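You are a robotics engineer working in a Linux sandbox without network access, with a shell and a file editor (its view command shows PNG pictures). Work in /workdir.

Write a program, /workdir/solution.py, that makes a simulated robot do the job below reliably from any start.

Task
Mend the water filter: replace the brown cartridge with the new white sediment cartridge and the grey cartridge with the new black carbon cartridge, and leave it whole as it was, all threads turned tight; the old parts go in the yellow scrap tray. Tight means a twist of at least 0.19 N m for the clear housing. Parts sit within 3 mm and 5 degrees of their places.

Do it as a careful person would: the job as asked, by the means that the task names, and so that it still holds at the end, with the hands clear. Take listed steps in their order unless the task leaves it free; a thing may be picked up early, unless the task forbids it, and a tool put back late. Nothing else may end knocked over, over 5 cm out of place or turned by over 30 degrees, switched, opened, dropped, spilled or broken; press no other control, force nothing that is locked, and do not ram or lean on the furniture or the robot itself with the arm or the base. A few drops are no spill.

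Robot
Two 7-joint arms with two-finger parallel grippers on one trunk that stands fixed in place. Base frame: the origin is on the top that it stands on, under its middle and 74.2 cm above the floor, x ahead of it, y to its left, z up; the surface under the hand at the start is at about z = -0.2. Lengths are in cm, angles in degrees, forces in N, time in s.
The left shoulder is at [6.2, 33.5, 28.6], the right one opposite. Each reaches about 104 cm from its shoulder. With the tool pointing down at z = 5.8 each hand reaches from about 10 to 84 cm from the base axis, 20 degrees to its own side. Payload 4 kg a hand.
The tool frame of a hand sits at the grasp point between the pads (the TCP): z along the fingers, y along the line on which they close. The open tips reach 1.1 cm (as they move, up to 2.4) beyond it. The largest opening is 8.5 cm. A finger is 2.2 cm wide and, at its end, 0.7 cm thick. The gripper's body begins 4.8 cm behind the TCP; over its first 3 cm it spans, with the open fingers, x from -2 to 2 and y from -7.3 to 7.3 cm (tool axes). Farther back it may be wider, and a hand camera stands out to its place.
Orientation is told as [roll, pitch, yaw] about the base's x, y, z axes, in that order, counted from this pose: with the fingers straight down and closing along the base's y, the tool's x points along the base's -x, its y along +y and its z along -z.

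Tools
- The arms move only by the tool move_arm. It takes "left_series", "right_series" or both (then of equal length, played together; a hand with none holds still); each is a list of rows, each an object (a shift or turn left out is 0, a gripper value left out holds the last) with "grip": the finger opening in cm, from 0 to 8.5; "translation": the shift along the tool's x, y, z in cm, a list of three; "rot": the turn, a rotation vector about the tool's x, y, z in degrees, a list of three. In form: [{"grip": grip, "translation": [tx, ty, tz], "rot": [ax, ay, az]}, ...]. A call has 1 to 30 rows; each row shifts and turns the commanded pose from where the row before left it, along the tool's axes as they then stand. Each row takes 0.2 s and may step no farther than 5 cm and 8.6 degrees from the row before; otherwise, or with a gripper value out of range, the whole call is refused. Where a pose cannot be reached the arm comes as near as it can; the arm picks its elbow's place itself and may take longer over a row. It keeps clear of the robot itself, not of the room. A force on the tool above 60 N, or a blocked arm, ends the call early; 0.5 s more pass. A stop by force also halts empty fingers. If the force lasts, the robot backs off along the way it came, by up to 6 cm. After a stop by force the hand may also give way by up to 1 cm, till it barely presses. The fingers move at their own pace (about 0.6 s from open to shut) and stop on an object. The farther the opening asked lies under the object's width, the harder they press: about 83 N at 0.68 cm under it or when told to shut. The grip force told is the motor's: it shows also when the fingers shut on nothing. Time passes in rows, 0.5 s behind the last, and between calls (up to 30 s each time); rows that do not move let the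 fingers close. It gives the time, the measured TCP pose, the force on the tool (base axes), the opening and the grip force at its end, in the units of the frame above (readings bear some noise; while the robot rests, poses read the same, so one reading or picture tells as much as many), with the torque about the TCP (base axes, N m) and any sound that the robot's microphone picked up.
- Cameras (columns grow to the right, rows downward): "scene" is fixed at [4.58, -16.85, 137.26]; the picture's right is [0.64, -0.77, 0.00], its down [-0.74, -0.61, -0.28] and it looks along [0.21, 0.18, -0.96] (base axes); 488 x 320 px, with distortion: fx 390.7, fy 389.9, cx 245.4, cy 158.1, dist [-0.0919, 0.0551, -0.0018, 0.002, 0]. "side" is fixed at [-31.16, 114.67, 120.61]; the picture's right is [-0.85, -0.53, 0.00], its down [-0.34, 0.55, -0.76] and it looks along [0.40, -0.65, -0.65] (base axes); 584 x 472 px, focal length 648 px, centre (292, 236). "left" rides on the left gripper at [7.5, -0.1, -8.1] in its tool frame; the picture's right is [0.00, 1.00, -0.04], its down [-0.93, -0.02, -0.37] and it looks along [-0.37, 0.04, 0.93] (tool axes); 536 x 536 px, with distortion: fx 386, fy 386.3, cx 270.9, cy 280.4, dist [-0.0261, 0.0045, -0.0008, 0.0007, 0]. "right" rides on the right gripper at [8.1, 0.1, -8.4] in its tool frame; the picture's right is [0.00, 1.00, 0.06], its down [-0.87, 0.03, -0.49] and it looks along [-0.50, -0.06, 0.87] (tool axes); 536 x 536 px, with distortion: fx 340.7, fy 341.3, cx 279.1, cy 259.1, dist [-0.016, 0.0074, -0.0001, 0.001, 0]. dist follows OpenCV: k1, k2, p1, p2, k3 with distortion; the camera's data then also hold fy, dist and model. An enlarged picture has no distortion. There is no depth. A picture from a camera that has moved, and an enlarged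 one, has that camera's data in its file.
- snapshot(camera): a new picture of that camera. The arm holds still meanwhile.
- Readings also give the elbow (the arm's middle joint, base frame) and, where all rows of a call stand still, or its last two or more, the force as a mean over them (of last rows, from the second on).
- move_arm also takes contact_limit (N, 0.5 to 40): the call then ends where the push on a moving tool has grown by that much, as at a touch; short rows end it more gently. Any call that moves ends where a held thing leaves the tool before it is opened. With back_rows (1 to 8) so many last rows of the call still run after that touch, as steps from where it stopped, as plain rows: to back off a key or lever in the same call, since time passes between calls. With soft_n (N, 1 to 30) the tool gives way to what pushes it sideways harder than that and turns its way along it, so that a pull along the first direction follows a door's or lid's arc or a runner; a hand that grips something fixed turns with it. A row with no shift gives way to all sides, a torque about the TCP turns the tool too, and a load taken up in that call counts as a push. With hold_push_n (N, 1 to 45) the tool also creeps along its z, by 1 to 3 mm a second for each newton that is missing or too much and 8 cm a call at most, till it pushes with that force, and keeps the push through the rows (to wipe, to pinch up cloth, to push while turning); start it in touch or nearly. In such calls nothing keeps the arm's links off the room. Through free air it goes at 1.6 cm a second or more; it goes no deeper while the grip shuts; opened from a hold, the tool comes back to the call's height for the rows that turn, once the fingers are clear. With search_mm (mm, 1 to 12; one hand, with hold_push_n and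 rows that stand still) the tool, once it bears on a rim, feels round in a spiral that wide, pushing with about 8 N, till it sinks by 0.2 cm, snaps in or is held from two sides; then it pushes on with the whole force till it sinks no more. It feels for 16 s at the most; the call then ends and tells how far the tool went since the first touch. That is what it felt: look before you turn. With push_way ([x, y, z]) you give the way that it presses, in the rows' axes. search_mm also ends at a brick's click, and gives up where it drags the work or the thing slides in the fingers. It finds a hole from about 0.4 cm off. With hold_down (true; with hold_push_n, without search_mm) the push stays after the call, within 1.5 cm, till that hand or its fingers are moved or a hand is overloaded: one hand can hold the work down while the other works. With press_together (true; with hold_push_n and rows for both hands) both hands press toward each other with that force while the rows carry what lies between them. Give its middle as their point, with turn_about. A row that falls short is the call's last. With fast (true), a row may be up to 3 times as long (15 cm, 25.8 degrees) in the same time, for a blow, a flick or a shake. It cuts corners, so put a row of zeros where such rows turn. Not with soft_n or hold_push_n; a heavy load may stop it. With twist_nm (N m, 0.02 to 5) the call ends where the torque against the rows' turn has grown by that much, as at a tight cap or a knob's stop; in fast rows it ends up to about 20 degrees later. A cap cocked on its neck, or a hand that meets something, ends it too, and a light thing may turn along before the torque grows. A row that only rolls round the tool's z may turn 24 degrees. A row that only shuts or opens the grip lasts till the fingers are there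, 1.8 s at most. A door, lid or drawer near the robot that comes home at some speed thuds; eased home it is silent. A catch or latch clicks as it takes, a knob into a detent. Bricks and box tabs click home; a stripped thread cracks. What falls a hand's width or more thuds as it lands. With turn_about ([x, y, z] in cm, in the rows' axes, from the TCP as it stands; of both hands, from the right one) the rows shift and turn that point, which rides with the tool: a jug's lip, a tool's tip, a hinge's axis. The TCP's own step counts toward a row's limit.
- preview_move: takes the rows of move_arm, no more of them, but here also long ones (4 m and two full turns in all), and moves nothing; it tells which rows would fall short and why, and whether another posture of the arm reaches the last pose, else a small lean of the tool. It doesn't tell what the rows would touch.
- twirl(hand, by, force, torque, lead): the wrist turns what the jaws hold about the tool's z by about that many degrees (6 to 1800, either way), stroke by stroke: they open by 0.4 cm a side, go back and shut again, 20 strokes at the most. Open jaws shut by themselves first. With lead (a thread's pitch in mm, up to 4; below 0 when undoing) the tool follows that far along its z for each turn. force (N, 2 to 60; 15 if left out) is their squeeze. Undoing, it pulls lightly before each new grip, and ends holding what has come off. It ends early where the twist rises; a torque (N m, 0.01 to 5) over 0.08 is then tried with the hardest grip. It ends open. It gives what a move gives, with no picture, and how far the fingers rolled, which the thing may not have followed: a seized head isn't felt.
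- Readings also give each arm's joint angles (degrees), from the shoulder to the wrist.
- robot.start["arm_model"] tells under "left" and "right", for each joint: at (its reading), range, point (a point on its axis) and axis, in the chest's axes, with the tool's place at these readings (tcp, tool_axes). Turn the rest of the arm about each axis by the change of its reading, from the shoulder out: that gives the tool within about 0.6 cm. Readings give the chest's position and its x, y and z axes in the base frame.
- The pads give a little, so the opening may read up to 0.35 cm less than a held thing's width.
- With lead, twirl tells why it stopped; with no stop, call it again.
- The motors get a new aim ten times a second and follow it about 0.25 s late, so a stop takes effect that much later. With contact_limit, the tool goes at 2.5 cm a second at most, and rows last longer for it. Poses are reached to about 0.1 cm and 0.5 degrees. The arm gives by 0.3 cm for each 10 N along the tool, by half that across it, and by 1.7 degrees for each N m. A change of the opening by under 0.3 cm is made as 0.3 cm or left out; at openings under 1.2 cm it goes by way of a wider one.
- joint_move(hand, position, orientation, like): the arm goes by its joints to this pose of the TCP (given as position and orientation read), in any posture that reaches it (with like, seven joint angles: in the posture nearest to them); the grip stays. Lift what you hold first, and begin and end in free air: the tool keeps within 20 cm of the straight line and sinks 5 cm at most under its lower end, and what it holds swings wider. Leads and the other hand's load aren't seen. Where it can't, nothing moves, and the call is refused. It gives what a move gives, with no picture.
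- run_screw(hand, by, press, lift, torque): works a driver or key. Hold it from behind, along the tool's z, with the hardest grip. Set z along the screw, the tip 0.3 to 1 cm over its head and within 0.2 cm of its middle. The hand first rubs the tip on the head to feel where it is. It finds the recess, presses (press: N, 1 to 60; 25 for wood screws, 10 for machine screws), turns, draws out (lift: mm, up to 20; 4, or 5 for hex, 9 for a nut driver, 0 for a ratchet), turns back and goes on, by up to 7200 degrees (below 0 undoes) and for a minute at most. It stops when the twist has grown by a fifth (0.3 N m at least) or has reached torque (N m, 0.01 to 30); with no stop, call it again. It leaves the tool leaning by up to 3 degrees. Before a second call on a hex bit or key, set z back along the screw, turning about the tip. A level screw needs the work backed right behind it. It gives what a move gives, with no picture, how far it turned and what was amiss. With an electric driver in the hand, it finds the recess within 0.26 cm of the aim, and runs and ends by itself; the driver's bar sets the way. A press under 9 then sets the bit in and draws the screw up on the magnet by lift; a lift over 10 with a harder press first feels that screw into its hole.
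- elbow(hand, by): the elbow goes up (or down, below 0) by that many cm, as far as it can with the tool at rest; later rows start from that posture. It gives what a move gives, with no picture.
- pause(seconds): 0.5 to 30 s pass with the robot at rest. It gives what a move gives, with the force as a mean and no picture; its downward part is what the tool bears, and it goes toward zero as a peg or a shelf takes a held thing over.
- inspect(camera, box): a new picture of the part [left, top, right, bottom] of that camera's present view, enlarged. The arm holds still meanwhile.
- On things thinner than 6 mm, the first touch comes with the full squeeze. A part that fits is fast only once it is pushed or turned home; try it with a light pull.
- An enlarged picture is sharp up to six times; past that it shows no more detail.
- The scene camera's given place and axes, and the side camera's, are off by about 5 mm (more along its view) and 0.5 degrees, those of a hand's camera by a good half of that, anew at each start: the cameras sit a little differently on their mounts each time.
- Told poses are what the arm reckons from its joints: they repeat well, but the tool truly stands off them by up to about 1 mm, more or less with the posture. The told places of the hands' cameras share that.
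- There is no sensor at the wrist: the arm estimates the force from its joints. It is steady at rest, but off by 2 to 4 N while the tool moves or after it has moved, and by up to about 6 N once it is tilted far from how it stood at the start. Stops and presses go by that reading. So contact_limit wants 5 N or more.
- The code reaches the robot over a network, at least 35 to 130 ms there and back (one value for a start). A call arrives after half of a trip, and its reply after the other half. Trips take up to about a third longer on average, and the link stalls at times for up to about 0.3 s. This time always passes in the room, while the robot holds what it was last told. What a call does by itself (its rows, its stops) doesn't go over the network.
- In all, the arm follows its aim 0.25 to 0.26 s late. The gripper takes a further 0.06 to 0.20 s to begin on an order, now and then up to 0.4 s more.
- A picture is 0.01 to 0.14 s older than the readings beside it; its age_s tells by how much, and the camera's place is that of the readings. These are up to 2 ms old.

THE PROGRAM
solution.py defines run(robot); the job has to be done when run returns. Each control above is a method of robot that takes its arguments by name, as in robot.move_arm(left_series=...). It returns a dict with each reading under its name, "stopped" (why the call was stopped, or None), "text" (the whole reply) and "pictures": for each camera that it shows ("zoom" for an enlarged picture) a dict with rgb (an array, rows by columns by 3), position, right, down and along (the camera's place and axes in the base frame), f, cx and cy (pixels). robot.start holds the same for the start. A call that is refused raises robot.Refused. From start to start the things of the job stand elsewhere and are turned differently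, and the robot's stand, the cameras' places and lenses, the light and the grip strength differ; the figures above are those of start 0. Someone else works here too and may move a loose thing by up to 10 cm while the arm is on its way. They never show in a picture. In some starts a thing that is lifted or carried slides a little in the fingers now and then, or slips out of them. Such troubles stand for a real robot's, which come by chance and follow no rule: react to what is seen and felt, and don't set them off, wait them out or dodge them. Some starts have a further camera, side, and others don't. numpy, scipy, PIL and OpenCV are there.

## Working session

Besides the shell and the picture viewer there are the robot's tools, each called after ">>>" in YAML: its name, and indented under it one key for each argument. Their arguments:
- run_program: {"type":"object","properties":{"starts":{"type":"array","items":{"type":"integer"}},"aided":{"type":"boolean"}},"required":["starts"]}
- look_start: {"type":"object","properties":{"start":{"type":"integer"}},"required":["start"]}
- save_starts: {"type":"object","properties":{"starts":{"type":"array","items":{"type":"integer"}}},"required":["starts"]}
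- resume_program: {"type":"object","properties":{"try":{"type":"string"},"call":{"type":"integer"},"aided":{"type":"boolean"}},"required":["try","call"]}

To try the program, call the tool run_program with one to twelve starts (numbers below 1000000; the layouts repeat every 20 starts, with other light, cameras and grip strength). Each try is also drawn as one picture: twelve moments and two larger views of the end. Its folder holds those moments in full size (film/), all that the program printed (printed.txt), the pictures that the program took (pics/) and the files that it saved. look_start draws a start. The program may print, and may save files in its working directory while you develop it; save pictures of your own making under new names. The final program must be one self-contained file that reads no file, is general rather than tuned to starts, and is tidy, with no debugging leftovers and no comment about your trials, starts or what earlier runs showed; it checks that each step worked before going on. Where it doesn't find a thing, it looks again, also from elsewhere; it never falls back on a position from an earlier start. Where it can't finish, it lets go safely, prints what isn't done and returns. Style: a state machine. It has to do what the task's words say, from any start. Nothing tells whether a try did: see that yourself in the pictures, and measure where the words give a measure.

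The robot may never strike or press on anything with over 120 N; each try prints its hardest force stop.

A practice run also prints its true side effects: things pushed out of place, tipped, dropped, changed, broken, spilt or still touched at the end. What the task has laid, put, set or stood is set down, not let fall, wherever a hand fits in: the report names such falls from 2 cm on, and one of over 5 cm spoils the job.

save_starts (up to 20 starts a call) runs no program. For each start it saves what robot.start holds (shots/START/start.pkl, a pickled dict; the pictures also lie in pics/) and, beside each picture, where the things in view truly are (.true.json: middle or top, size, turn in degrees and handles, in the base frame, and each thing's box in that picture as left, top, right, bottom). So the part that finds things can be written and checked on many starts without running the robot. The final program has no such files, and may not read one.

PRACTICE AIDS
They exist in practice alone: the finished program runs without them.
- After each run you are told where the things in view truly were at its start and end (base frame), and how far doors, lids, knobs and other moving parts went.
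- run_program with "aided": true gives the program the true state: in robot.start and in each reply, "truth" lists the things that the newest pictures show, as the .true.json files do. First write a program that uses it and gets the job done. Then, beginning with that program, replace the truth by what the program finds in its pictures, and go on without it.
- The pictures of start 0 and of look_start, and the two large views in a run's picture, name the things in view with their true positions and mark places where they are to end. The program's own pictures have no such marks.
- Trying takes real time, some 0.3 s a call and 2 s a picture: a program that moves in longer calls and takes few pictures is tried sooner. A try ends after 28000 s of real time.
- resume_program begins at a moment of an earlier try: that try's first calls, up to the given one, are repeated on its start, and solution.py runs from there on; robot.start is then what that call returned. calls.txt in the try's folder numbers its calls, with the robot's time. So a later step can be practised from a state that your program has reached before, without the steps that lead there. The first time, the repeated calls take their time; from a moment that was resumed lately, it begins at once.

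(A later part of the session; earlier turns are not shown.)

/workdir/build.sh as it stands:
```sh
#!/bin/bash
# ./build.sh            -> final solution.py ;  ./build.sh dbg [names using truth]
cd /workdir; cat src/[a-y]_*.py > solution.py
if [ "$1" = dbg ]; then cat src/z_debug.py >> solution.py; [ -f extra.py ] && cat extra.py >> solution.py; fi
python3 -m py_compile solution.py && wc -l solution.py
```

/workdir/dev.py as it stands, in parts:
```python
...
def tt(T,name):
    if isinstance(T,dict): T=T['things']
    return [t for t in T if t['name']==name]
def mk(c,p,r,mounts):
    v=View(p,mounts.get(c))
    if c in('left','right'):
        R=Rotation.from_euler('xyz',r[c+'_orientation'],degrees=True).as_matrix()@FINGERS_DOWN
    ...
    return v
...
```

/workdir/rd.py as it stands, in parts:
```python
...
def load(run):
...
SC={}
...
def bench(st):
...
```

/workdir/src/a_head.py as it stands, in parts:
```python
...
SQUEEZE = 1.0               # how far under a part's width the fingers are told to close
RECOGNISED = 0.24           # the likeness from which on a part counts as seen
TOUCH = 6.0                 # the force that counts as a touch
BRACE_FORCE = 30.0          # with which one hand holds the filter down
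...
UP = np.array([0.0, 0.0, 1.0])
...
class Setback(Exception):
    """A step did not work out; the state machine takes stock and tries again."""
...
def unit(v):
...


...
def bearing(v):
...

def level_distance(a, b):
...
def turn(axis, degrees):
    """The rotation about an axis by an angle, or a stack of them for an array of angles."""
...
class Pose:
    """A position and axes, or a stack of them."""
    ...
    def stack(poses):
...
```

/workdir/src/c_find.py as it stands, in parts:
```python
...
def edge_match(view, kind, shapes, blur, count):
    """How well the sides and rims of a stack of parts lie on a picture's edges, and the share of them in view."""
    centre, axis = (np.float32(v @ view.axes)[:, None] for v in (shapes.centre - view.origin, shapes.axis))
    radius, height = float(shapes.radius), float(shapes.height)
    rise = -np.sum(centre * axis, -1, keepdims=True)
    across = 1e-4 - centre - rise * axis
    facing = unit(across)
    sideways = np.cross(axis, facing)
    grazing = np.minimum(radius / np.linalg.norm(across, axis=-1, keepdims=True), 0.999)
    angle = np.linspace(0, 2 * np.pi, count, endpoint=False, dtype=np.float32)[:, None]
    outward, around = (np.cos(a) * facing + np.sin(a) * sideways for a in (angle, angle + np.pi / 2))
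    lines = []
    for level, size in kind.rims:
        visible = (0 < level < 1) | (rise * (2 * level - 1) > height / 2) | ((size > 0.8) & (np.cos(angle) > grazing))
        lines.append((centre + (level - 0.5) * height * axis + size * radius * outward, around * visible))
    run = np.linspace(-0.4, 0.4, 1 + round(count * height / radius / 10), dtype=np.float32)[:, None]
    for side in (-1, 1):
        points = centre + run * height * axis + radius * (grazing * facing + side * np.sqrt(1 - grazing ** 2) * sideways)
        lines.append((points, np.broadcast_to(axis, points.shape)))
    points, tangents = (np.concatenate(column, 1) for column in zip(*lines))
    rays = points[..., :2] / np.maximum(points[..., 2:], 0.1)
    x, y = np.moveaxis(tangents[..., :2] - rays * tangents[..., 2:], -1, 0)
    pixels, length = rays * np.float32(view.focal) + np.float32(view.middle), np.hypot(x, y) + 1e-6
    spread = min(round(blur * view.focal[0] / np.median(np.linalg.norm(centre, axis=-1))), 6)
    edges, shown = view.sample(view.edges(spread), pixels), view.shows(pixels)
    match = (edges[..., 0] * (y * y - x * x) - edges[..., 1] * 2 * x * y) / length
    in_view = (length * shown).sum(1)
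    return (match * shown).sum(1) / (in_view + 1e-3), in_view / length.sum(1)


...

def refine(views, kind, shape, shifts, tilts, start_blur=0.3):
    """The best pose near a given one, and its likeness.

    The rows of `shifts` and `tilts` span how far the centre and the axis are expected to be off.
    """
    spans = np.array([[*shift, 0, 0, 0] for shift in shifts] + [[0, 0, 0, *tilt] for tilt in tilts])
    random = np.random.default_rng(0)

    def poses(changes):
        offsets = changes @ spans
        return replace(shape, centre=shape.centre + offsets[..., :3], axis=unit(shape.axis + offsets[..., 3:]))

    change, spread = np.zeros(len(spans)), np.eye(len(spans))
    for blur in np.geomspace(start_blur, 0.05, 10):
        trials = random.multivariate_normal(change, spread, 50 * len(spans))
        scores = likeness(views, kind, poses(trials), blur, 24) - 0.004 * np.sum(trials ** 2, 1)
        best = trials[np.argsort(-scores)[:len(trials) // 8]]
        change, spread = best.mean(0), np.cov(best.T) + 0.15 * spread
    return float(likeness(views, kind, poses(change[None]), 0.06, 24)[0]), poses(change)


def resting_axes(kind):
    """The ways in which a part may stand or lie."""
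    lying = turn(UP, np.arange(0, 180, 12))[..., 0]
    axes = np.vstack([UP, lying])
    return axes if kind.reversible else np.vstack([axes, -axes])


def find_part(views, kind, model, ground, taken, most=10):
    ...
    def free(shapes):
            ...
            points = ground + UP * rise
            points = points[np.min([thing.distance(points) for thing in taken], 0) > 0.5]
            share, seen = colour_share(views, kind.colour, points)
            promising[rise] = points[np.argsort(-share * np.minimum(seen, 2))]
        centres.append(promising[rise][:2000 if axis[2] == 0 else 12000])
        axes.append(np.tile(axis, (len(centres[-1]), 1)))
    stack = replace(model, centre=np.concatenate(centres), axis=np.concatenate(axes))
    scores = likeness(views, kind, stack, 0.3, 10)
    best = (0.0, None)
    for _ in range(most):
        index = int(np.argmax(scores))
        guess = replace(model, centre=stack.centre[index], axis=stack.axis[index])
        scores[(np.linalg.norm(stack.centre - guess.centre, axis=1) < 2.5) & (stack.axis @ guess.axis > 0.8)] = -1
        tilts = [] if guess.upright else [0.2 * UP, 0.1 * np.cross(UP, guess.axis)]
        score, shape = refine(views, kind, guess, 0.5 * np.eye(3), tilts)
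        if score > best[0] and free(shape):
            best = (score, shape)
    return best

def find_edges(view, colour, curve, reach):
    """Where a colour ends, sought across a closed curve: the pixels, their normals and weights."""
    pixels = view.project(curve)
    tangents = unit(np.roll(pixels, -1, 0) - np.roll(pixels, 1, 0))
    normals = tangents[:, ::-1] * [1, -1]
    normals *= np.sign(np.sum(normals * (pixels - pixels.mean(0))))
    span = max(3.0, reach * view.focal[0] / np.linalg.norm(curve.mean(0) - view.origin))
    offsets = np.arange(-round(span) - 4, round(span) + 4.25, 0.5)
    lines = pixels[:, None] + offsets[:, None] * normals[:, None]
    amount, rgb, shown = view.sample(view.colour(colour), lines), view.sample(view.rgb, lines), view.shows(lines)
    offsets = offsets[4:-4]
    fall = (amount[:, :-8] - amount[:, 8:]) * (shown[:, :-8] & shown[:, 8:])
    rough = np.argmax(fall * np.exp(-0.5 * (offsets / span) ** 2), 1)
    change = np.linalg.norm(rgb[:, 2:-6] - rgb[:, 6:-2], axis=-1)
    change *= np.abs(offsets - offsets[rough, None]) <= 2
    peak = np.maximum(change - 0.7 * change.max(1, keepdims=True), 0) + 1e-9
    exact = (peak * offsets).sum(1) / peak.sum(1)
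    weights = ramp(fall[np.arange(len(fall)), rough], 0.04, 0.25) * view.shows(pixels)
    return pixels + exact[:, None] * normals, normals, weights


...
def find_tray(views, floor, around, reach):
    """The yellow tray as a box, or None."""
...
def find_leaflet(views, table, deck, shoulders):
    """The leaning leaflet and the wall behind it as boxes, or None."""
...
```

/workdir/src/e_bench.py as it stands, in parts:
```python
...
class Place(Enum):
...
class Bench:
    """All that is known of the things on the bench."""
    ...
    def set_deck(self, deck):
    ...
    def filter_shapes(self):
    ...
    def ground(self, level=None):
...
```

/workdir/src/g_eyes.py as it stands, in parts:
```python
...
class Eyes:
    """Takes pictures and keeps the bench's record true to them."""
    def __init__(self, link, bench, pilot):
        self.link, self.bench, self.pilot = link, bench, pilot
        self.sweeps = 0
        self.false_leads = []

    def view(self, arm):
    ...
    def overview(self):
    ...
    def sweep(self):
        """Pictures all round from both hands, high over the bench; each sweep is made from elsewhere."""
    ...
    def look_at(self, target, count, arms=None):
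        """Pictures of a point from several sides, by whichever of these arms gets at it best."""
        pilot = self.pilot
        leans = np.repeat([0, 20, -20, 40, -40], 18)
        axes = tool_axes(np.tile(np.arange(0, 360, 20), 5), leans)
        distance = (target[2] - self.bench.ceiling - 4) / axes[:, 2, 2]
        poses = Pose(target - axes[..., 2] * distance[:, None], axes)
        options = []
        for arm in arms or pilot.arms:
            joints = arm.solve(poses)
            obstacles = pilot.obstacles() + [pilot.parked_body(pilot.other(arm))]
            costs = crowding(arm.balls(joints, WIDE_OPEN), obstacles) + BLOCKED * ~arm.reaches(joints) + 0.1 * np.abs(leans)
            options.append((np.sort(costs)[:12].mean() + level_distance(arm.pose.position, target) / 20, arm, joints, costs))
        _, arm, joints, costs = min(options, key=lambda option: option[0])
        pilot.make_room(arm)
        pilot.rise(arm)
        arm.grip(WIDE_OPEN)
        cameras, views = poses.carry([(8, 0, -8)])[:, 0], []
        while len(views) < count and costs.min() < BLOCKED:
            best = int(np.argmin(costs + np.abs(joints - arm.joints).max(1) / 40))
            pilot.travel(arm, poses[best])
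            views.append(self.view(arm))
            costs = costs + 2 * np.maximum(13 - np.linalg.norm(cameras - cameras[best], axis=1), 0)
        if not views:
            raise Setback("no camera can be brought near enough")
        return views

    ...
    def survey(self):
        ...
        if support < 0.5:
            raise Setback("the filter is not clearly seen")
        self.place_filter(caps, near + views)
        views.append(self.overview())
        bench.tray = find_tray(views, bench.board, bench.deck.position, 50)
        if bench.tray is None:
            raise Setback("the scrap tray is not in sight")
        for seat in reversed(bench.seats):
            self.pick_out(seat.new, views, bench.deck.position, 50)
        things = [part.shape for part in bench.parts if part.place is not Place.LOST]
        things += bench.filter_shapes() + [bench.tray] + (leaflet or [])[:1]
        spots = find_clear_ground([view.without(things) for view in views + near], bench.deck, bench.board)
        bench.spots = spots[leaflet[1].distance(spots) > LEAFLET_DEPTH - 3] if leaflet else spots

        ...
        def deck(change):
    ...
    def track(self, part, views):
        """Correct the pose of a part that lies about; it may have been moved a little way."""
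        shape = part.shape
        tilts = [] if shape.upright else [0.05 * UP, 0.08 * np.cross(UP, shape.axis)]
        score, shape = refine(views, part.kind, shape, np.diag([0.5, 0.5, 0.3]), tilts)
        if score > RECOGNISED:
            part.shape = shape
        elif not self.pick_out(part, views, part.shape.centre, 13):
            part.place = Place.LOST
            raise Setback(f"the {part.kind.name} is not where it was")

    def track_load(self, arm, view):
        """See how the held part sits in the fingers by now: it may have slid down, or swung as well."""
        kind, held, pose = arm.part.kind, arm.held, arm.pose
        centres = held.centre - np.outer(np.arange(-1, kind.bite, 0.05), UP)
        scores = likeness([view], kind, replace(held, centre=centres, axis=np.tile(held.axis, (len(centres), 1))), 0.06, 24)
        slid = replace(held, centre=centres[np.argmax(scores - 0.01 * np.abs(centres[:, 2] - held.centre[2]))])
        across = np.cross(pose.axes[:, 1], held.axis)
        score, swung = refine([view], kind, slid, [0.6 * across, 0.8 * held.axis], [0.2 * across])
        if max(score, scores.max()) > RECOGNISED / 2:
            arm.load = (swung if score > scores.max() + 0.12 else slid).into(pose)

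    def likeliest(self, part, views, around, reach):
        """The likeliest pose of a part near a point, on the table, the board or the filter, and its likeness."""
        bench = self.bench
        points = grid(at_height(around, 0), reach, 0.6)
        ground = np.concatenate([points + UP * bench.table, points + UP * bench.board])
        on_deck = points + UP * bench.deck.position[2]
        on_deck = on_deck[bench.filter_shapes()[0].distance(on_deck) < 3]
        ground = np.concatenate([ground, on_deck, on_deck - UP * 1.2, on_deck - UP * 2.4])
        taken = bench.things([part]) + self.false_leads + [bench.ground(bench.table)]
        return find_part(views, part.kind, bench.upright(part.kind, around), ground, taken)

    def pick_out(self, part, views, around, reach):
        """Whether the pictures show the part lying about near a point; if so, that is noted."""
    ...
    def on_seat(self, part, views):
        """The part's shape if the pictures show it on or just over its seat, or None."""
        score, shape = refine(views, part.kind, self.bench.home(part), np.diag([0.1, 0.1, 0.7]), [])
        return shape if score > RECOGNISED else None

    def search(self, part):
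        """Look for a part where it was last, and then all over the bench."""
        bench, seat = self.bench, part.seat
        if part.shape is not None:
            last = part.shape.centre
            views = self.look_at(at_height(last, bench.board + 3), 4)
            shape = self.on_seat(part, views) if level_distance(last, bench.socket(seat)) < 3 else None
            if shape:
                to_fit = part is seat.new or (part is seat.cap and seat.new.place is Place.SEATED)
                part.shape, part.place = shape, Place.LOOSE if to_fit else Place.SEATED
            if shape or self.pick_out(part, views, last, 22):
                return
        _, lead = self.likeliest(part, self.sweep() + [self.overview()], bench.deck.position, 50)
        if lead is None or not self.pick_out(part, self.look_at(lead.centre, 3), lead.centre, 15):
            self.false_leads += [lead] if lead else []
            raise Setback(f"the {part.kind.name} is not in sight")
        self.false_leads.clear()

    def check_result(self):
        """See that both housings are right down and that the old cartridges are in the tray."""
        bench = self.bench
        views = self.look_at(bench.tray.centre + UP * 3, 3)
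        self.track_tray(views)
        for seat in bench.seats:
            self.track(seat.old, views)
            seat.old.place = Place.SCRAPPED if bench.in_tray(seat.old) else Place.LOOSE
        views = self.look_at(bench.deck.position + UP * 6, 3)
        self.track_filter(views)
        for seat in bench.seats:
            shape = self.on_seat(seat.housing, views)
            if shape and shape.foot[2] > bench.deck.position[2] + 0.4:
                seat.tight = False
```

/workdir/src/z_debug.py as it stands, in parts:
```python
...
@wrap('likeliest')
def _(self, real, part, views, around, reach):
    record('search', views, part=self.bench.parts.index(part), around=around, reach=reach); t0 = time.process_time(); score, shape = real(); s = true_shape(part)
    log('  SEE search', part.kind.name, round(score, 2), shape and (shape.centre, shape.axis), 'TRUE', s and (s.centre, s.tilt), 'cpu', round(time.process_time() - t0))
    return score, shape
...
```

View /workdir/view/a.png

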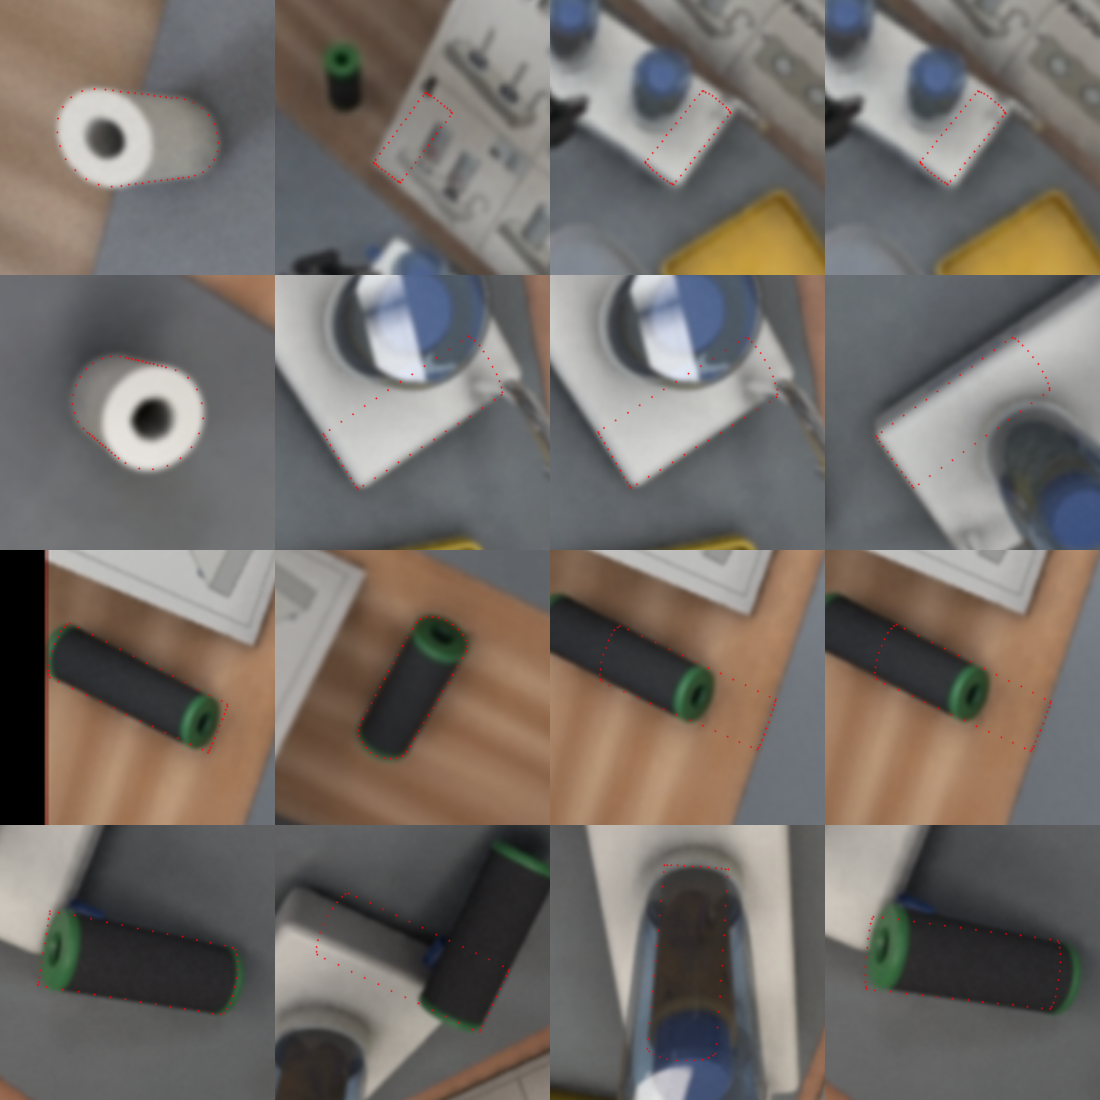

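```bash
cd /workdir && python3 - <<'E'
p='src/c_find.py'; s=open(p).read()
s=s.replace('''    in_view = (length * shown).sum(1)
    return (match * shown).sum(1) / (in_view + 1e-3), in_view / length.sum(1)
''','''    starts = np.cumsum([0] + [points.shape[1] for points, _ in lines[:-1]])
    matched, in_view = (np.add.reduceat(values * shown, starts, 1) for values in (match, length))
    # Averaging the lines' roots rates a fair match of all lines over a perfect match of some.
    score = (np.sqrt(np.maximum(matched * in_view, 0)).sum(1) / (in_view.sum(1) + 1e-3)) ** 2
    return score, in_view.sum(1) / length.sum(1)
''')
old=s[s.index("    best = (0.0, None)\n    for _ in range(most):"):s.index("def find_edges")]
s=s.replace(old,'''    options = []
    for _ in range(most):
        index = int(np.argmax(scores))
        guess = replace(model, centre=stack.centre[index], axis=stack.axis[index])
        alike = np.abs(stack.axis @ guess.axis) if kind.reversible else stack.axis @ guess.axis
        scores[(np.linalg.norm(stack.centre - guess.centre, axis=1) < 2) & (alike > 0.8)] = -1
        options.append(refine_level(views, kind, guess))
    options.sort(key=lambda option: -option[0])
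    for _, level in [option for option in options if not option[1].upright][:2]:
        for slope in (-0.5, -0.2, 0.2, 0.5):
            guess = replace(level, axis=unit(level.axis + slope * UP))
            score, shape = refine(views, kind, guess, np.diag([0.5, 0.5, 0.9]), [0.2 * UP, 0.1 * np.cross(UP, level.axis)])
            options.append((score - 0.06, shape))
    return max((option for option in options if free(option[1])), key=lambda option: option[0], default=(0.0, None))


''')
s=s.replace('''def resting_axes''','''def refine_level(views, kind, shape):
    """As `refine`, for a part that keeps its slope."""
    return refine(views, kind, shape, 0.5 * np.eye(3), [] if shape.upright else [0.1 * np.cross(UP, shape.axis)])


def resting_axes''')
s=s.replace("np.cov(best.T) + 0.15 * spread","0.7 * np.cov(best.T) + 0.3 * spread").replace("np.geomspace(start_blur, 0.05, 10)","np.geomspace(0.3, 0.05, 12)").replace(", start_blur=0.3","")
open(p,'w').write(s)
p='src/g_eyes.py'; s=open(p).read()
old=s[s.index("        shape = part.shape\n        tilts"):s.index("        if score > RECOGNISED:\n            part.shape = shape")]
s=s.replace(old,"        score, shape = refine_level(views, part.kind, part.shape)\n")
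open(p,'w').write(s)
E
python3 t10.py search,lost 014_start0 014_start7 | sed 's/array//g'; python3 t9.py | sed 's/array//g' | cut -c1-110; sed -n 1,25p t6.py
```

```text
014_start0
0 search 44 None ('white sediment cartridge', 0.51, ([ 0.05, -0.04,  0.04]), ([0., 0., 1.]), 0, 'false', 0.22) 7.3s
1 search 44 None ('black carbon cartridge', 0.45, ([ 0.07,  0.03, -0.17]), ([0., 0., 1.]), 0, 'false', 0.14) 6.1s
014_start7
0 search 44 None ('white sediment cartridge', 0.51, ([ 0.04, -0.06, -0.02]), ([0., 0., 1.]), 0, 'false', 0.28) 6.9s
1 search 44 None ('black carbon cartridge', 0.34, ([ 0.17, -0.06, -0.26]), ([ 1. , -0.1,  0. ]), 90, 'false', 0.14) 5.4s
4 lost 63 None ('black carbon cartridge', 0.48, ([-0.03, -0.08,  0.13]), ([-0.23,  0.86, -0.46]), 116, 'false', 0.28) 3.2s
load clear ho [-0.05 -0.04  0.54] (0.25, ([-0.05,  0.17]), -0.2) (0.25, ([-0.06,  0.19]), -0.2) (0.25, ([-0.07
load clear ho [ 0.07 -0.06  0.58] (0.26, ([-0.02,  0.17]), -0.0) (0.26, ([-0.03,  0.18]), -0.0) (0.22, ([0.01,
load blue end [-0.04 -0.06 -0.02] (0.4, ([-0.08,  0.04]), -1.1) (0.4, ([-0.09,  0.05]), -1.0) (0.4, ([-0.09,  
load blue end [0.02 0.01 0.02] (0.36, ([-0.09,  0.14]), -0.8) (0.36, ([-0.1 ,  0.15]), -0.8) (0.36, ([-0.11,  
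load brown ca [ 0.02 -0.1   0.1 ] (0.44, ([-0.05,  0.06]), 0.1) (0.44, ([-0.06,  0.06]), 0.1) (0.44, ([-0.06, 
track white se (0.55, ([-0.07,  0.04,  0.07])) (0.55, ([-0.07,  0.04,  0.07])) (0.02, ([2.26, 0.64, 0.1 ])) 0.
load white se [ 0.06 -0.02  0.04] (0.37, ([-0.05, -0.01]), 0.2) (0.37, ([-0.05,  0.  ]), 0.2) (0.37, ([-0.07, 
load grey car [-0.01  0.05 -2.  ] (0.41, ([-0.03, -0.22]), 0.1) (0.41, ([-0.04, -0.21]), 0.0) (0.41, ([-0.04, 
track black ca (0.55, ([-0.  ,  0.08,  0.13])) (0.55, ([0.  , 0.08, 0.14])) (0.01, ([ 2.75,  1.03, -0.03])) 0.
load black ca [-0.09 -0.03 -0.01] (0.43, ([-0.06, -0.01]), -0.0) (0.43, ([-0.07,  0.01]), -0.1) (0.43, ([-0.07
track blue end (0.49, ([-0.07,  0.06, -0.04])) (0.49, ([-0.06,  0.06, -0.02])) (0.49, ([-0.06,  0.06, -0.02]))
load blue end [ 0.04 -0.1   0.01] (0.35, ([-0.08,  0.09]), -1.0) (0.35, ([-0.09,  0.12]), -1.1) (0.17, ([-0.02
track blue end (0.5, ([-0.09, -0.02,  0.01])) (0.51, ([-0.09, -0.01,  0.02])) (0.0, ([2.95, 0.67, 0.03])) 0.3s
load blue end [ 0.02 -0.08  0.07] (0.39, ([-0.09,  0.1 ]), -0.9) (0.37, ([-0.27,  0.35]), -0.6) (0.11, ([0.02,
track clear ho (0.42, ([ 0.03,  0.06, -0.22])) (0.41, ([ 0.03,  0.06, -0.19])) (0.41, ([ 0.03,  0.06, -0.2 ]))
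load clear ho [-0.02  0.04  0.06] (0.22, ([-0.07,  0.71]), 2.9) (0.22, ([-0.1 ,  0.76]), 2.9) (0.22, ([-0.1 , 
track clear ho (0.44, ([ 0.02, -0.07, -0.22])) (0.44, ([ 0.02, -0.07, -0.21])) (0.02, ([3.17, 0.5 , 0.06])) 0.
load clear ho [0.02 0.03 0.03] (0.28, ([-0.08,  0.2 ]), 0.0) (0.28, ([-0.08,  0.21]), -0.0) (0.28, ([-0.09,  0
track clear ho (0.42, ([-0.02, -0.01, -0.23])) (0.42, ([-0.01, -0.02, -0.16])) (0.19, ([0.39, 0.3 , 0.24])) 0.
load clear ho [ 0.05 -0.05 -0.07] (0.24, ([-0.05,  0.26]), 0.1) (0.24, ([-0.06,  0.28]), 0.1) (0.24, ([-0.08, 
exec(open('dev.py').read())
I=[]
for f in sorted(glob.glob('runs/01[23]*/data.pkl')):
    D=pickle.load(open(f,'rb')); M={'left':np.zeros(6),'right':np.zeros(6)}; t0=time.time()
    V=[mk(*a,M) for a in D['survey']]
    T=D['truth']; b=Bench()
    p,q=(np.array(tt(T,n)[0]['centre']) for n in('brown cartridge','grey cartridge'))
    b.scale=level_distance(p,q)/10.2; b.set_deck(Pose((p+q)/2-UP*4.4*b.scale,turn(UP,bearing(q-p))))
    tr=find_tray(V,b.board,b.deck.position,45); t1=time.time(); t=tt(T,'yellow scrap tray')[0]
    o=f"{f[9:17]} s{b.scale:.2f} bd{b.board-tt(T,'grey board')[0]['foot_top_z'][1]:.1f} tray {tr and (tr.centre-t['centre'])} {tr and (bearing(tr.axes[:,0])-t['yaw']+45)%90-45:.0f} {t['size']}"
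    L=find_leaflet(V,b.table,b.filter_shapes()[0]); t2=time.time(); t=tt(T,'water filter leaflet')
    if t and L: o+=f" leaf {(L[0]+L[1]*9.65-t[0]['centre'])[:2]} {bearing(L[1])-t[0]['yaw']-90:.0f} {t[0]['size']}"
    else: o+=f' leaf {L} {t}'
    for k in (WHITE,BLACK):
        t=tt(T,k.name)[0]; r,h=k.radius*b.scale,k.height*b.scale
        G=grid([40,5,b.board-0.5],48,0.7)
        F=best_poses(V,k.colour,r,h,G+UP*h/2,UP[None],2)+best_poses(V,k.colour,r,h,G+UP*r,turn(UP,np.arange(0,180,12))[:,:,0],2)
        F.sort(key=lambda a:-a[0])
        o+=f"\n    {k.colour} tilt{t['tilt']} "+' '.join(f"{s:.2f}{'U' if c.upright else 'L'}{c.centre-t['centre']}" for s,c in F[:3])
    print(o,round(t1-t0,1),round(t2-t1,1),round(time.time()-t2,1))
```

```bash
cd /workdir && cat > t6.py <<'E'
from rd import *
for f in sorted(glob.glob('runs/01[23]*/data.pkl')):
    D=pickle.load(open(f,'rb')); M={'left':np.zeros(6),'right':np.zeros(6)}; t0=time.time()
    V=[mk(*a,M) for a in D['survey']]
    T=D['truth']; b=Bench()
    p,q=(np.array(tt(T,n)[0]['centre']) for n in('brown cartridge','grey cartridge'))
    b.scale=level_distance(p,q)/10.2; b.set_deck(Pose((p+q)/2-UP*4.4*b.scale,turn(UP,bearing(q-p))))
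    b.tray=tr=find_tray(V,b.board,b.deck.position,50); t=tt(T,'yellow scrap tray')[0]
    o=f"{f[9:17]} s{b.scale:.2f} tray {SC['sup']} {tr and (tr.centre-t['centre'])}"
    L=find_leaflet(V,b.table,b.deck,[np.array([6.2,33.5,28.6]),np.array([6.2,-33.5,28.6])]); b.fixtures=L or []; E=Eyes(None,b,None)
    for s in b.seats[::-1]:
        t=tt(T,s.new.kind.name)[0]; SC['all']=[]; sc,sh=E.likeliest(s.new,V,b.deck.position,50); s.new.shape=sh; s.new.place=Place.LOOSE
        o+=f" | t{t['tilt']} {sc:.2f} {sh.centre-t['centre']} {sh.axis[2]:.1f} f{max([x[0] for x in SC['all'] if np.linalg.norm(x[1].centre-t['centre'])>3]+[0]):.2f}"
    print(o)
E
python3 t6.py
```

```text
start10/ s1.02 tray 0.86 [0.14 0.21 1.3 ] | t0 0.37 [0.22 0.07 1.4 ] 1.0 f0.20 | t0 0.23 [-0.34 -0.26  0.27] 1.0 f0.21
start4/d s1.06 tray 0.56 [0.75 0.14 0.43] | t0 0.37 [-0.09 -0.68  1.12] 1.0 f0.21 | t0 0.41 [-0.19 -0.32  1.09] 1.0 f0.26
start7/d s1.03 tray 0.62 [-0.19 -0.21 -0.17] | t90 0.22 [ 0.34 -0.16 -0.44] 0.0 f0.12 | t0 0.22 [-0.14  0.13 -1.13] 1.0 f0.20
start9/d s1.05 tray 0.48 [ 0.21 -0.44 -1.02] | t0 0.39 [-0.56 -0.27  1.36] 1.0 f0.14 | t90 0.21 [ -0.21 -27.36   4.96] 0.0 f0.21
start100 s1.00 tray 0.69 [0.01 0.11 1.23] | t0 0.29 [-0.94 -0.51  1.72] 1.0 f0.18 | t0 0.34 [-0.11 -0.81  1.58] 1.0 f0.29
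start101 s1.06 tray 0.73 [0.08 0.13 0.18] | t0 0.41 [-0.01  0.04 -0.11] 1.0 f0.14 | t0 0.36 [-0.09 -0.08 -0.1 ] 1.0 f0.20
start102 s1.08 tray 0.76 [ 0.1  -0.13 -0.32] | t0 0.37 [-0.21 -0.06  0.6 ] 1.0 f0.15 | t0 0.29 [-0.44 -0.23  0.41] 1.0 f0.26
start105 s1.09 tray 0.72 [0.15 0.24 0.91] | t0 0.44 [ 0.03 -0.38  0.84] 1.0 f0.15 | t0 0.46 [ 0.03 -0.15  1.04] 1.0 f0.17
start106 s1.04 tray 0.73 [-0.09 -0.2  -0.77] | t90 0.20 [-0.12  0.06 -0.4 ] 0.0 f0.15 | t0 0.42 [-0.2  -0.12  0.75] 1.0 f0.21
start111 s1.15 tray 0.56 [-0.16  0.57  1.75] | t0 0.38 [-0.06  0.02  0.17] 1.0 f0.13 | t0 0.35 [-0.09 -0.14  0.23] 1.0 f0.22
start114 s1.14 tray 0.43 [-0.16  0.04  0.22] | t0 0.20 [-0.04 -0.01  0.13] 1.0 f0.13 | t0 0.25 [-0.59  0.03  0.65] 1.0 f0.21
start115 s1.13 tray 0.74 [ 0.06 -0.05 -0.72] | t0 0.49 [ 0.25  0.26 -0.85] 1.0 f0.16 | t0 0.53 [-0.    0.15 -0.8 ] 1.0 f0.32
start116 s1.06 tray 0.7 [ 0.02 -0.2  -0.66] | t0 0.43 [ 0.21  0.07 -0.62] 1.0 f0.20 | t0 0.30 [ 0.16 -0.03 -0.66] 1.0 f0.21Traceback (most recent call last):
  File "/workdir/t6.py", line 8, in <module>
    b.tray=tr=find_tray(V,b.board,b.deck.position,50); t=tt(T,'yellow scrap tray')[0]
                                                         ~~~~~~~~~~~~~~~~~~~~~~~~~^^^
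IndexError: list index out of range
```

```bash
cd /workdir && python3 - <<'E'
p='src/g_eyes.py'; s=open(p).read()
s=s.replace("        self.false_leads = []\n","")
s=s.replace("def likeliest(self, part, views, around, reach):","def likeliest(self, part, views, around, reach, ruled_out=()):")
s=s.replace("taken = bench.things([part]) + self.false_leads + [bench.ground(bench.table)]","taken = [*bench.things([part]), *ruled_out, bench.ground(bench.table)]")
old=s[s.index("        _, lead = self.likeliest(part, self.sweep()"):s.index("    def check_result")]
s=s.replace(old,'''        self.follow_leads(part, self.sweep() + [self.overview()])

    def follow_leads(self, part, views):
        """Look closely at what resembles a part in pictures of the whole bench, until the part is found."""
        ruled_out = []
        for _ in range(3):
            _, lead = self.likeliest(part, views, self.bench.deck.position, 50, ruled_out)
            if lead is None:
                break
            if self.pick_out(part, self.look_at(lead.centre, 3), lead.centre, 12):
                return
            ruled_out.append(lead)
        raise Setback(f"the {part.kind.name} is not in sight")

''')
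s=s.replace('''            self.pick_out(seat.new, views, bench.deck.position, 50)
        things = [part.shape for part in bench.parts if part.place is not Place.LOST]
        things += bench.filter_shapes() + [bench.tray] + (leaflet or [])[:1]
''','''            self.follow_leads(seat.new, views)
        things = [part.shape for part in bench.parts] + bench.filter_shapes() + [bench.tray] + (leaflet or [])[:1]
''')
s=s.replace("        if score > RECOGNISED:\n            part.shape = shape","        if score > CONFIRMED:\n            part.shape = shape")
s=s.replace("return shape if score > RECOGNISED else None","return shape if score > CONFIRMED else None")
s=s.replace("> RECOGNISED / 2:","> CONFIRMED:")
open(p,'w').write(s)
p='src/a_head.py'; s=open(p).read()
s=s.replace("RECOGNISED = 0.24           # the likeness from which on a part counts as seen\n","CONFIRMED = 0.18            # the likeness from which on a part counts as seen where it is expected\nRECOGNISED = 0.3            # and anywhere else\n")
open(p,'w').write(s)
p='src/z_debug.py'; s=open(p).read()
s=s.replace("def _(self, real, part, views, around, reach):","def _(self, real, part, views, around, reach, *ro):")
open(p,'w').write(s)
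E
./build.sh dbg
```

```text
1999 solution.py
```

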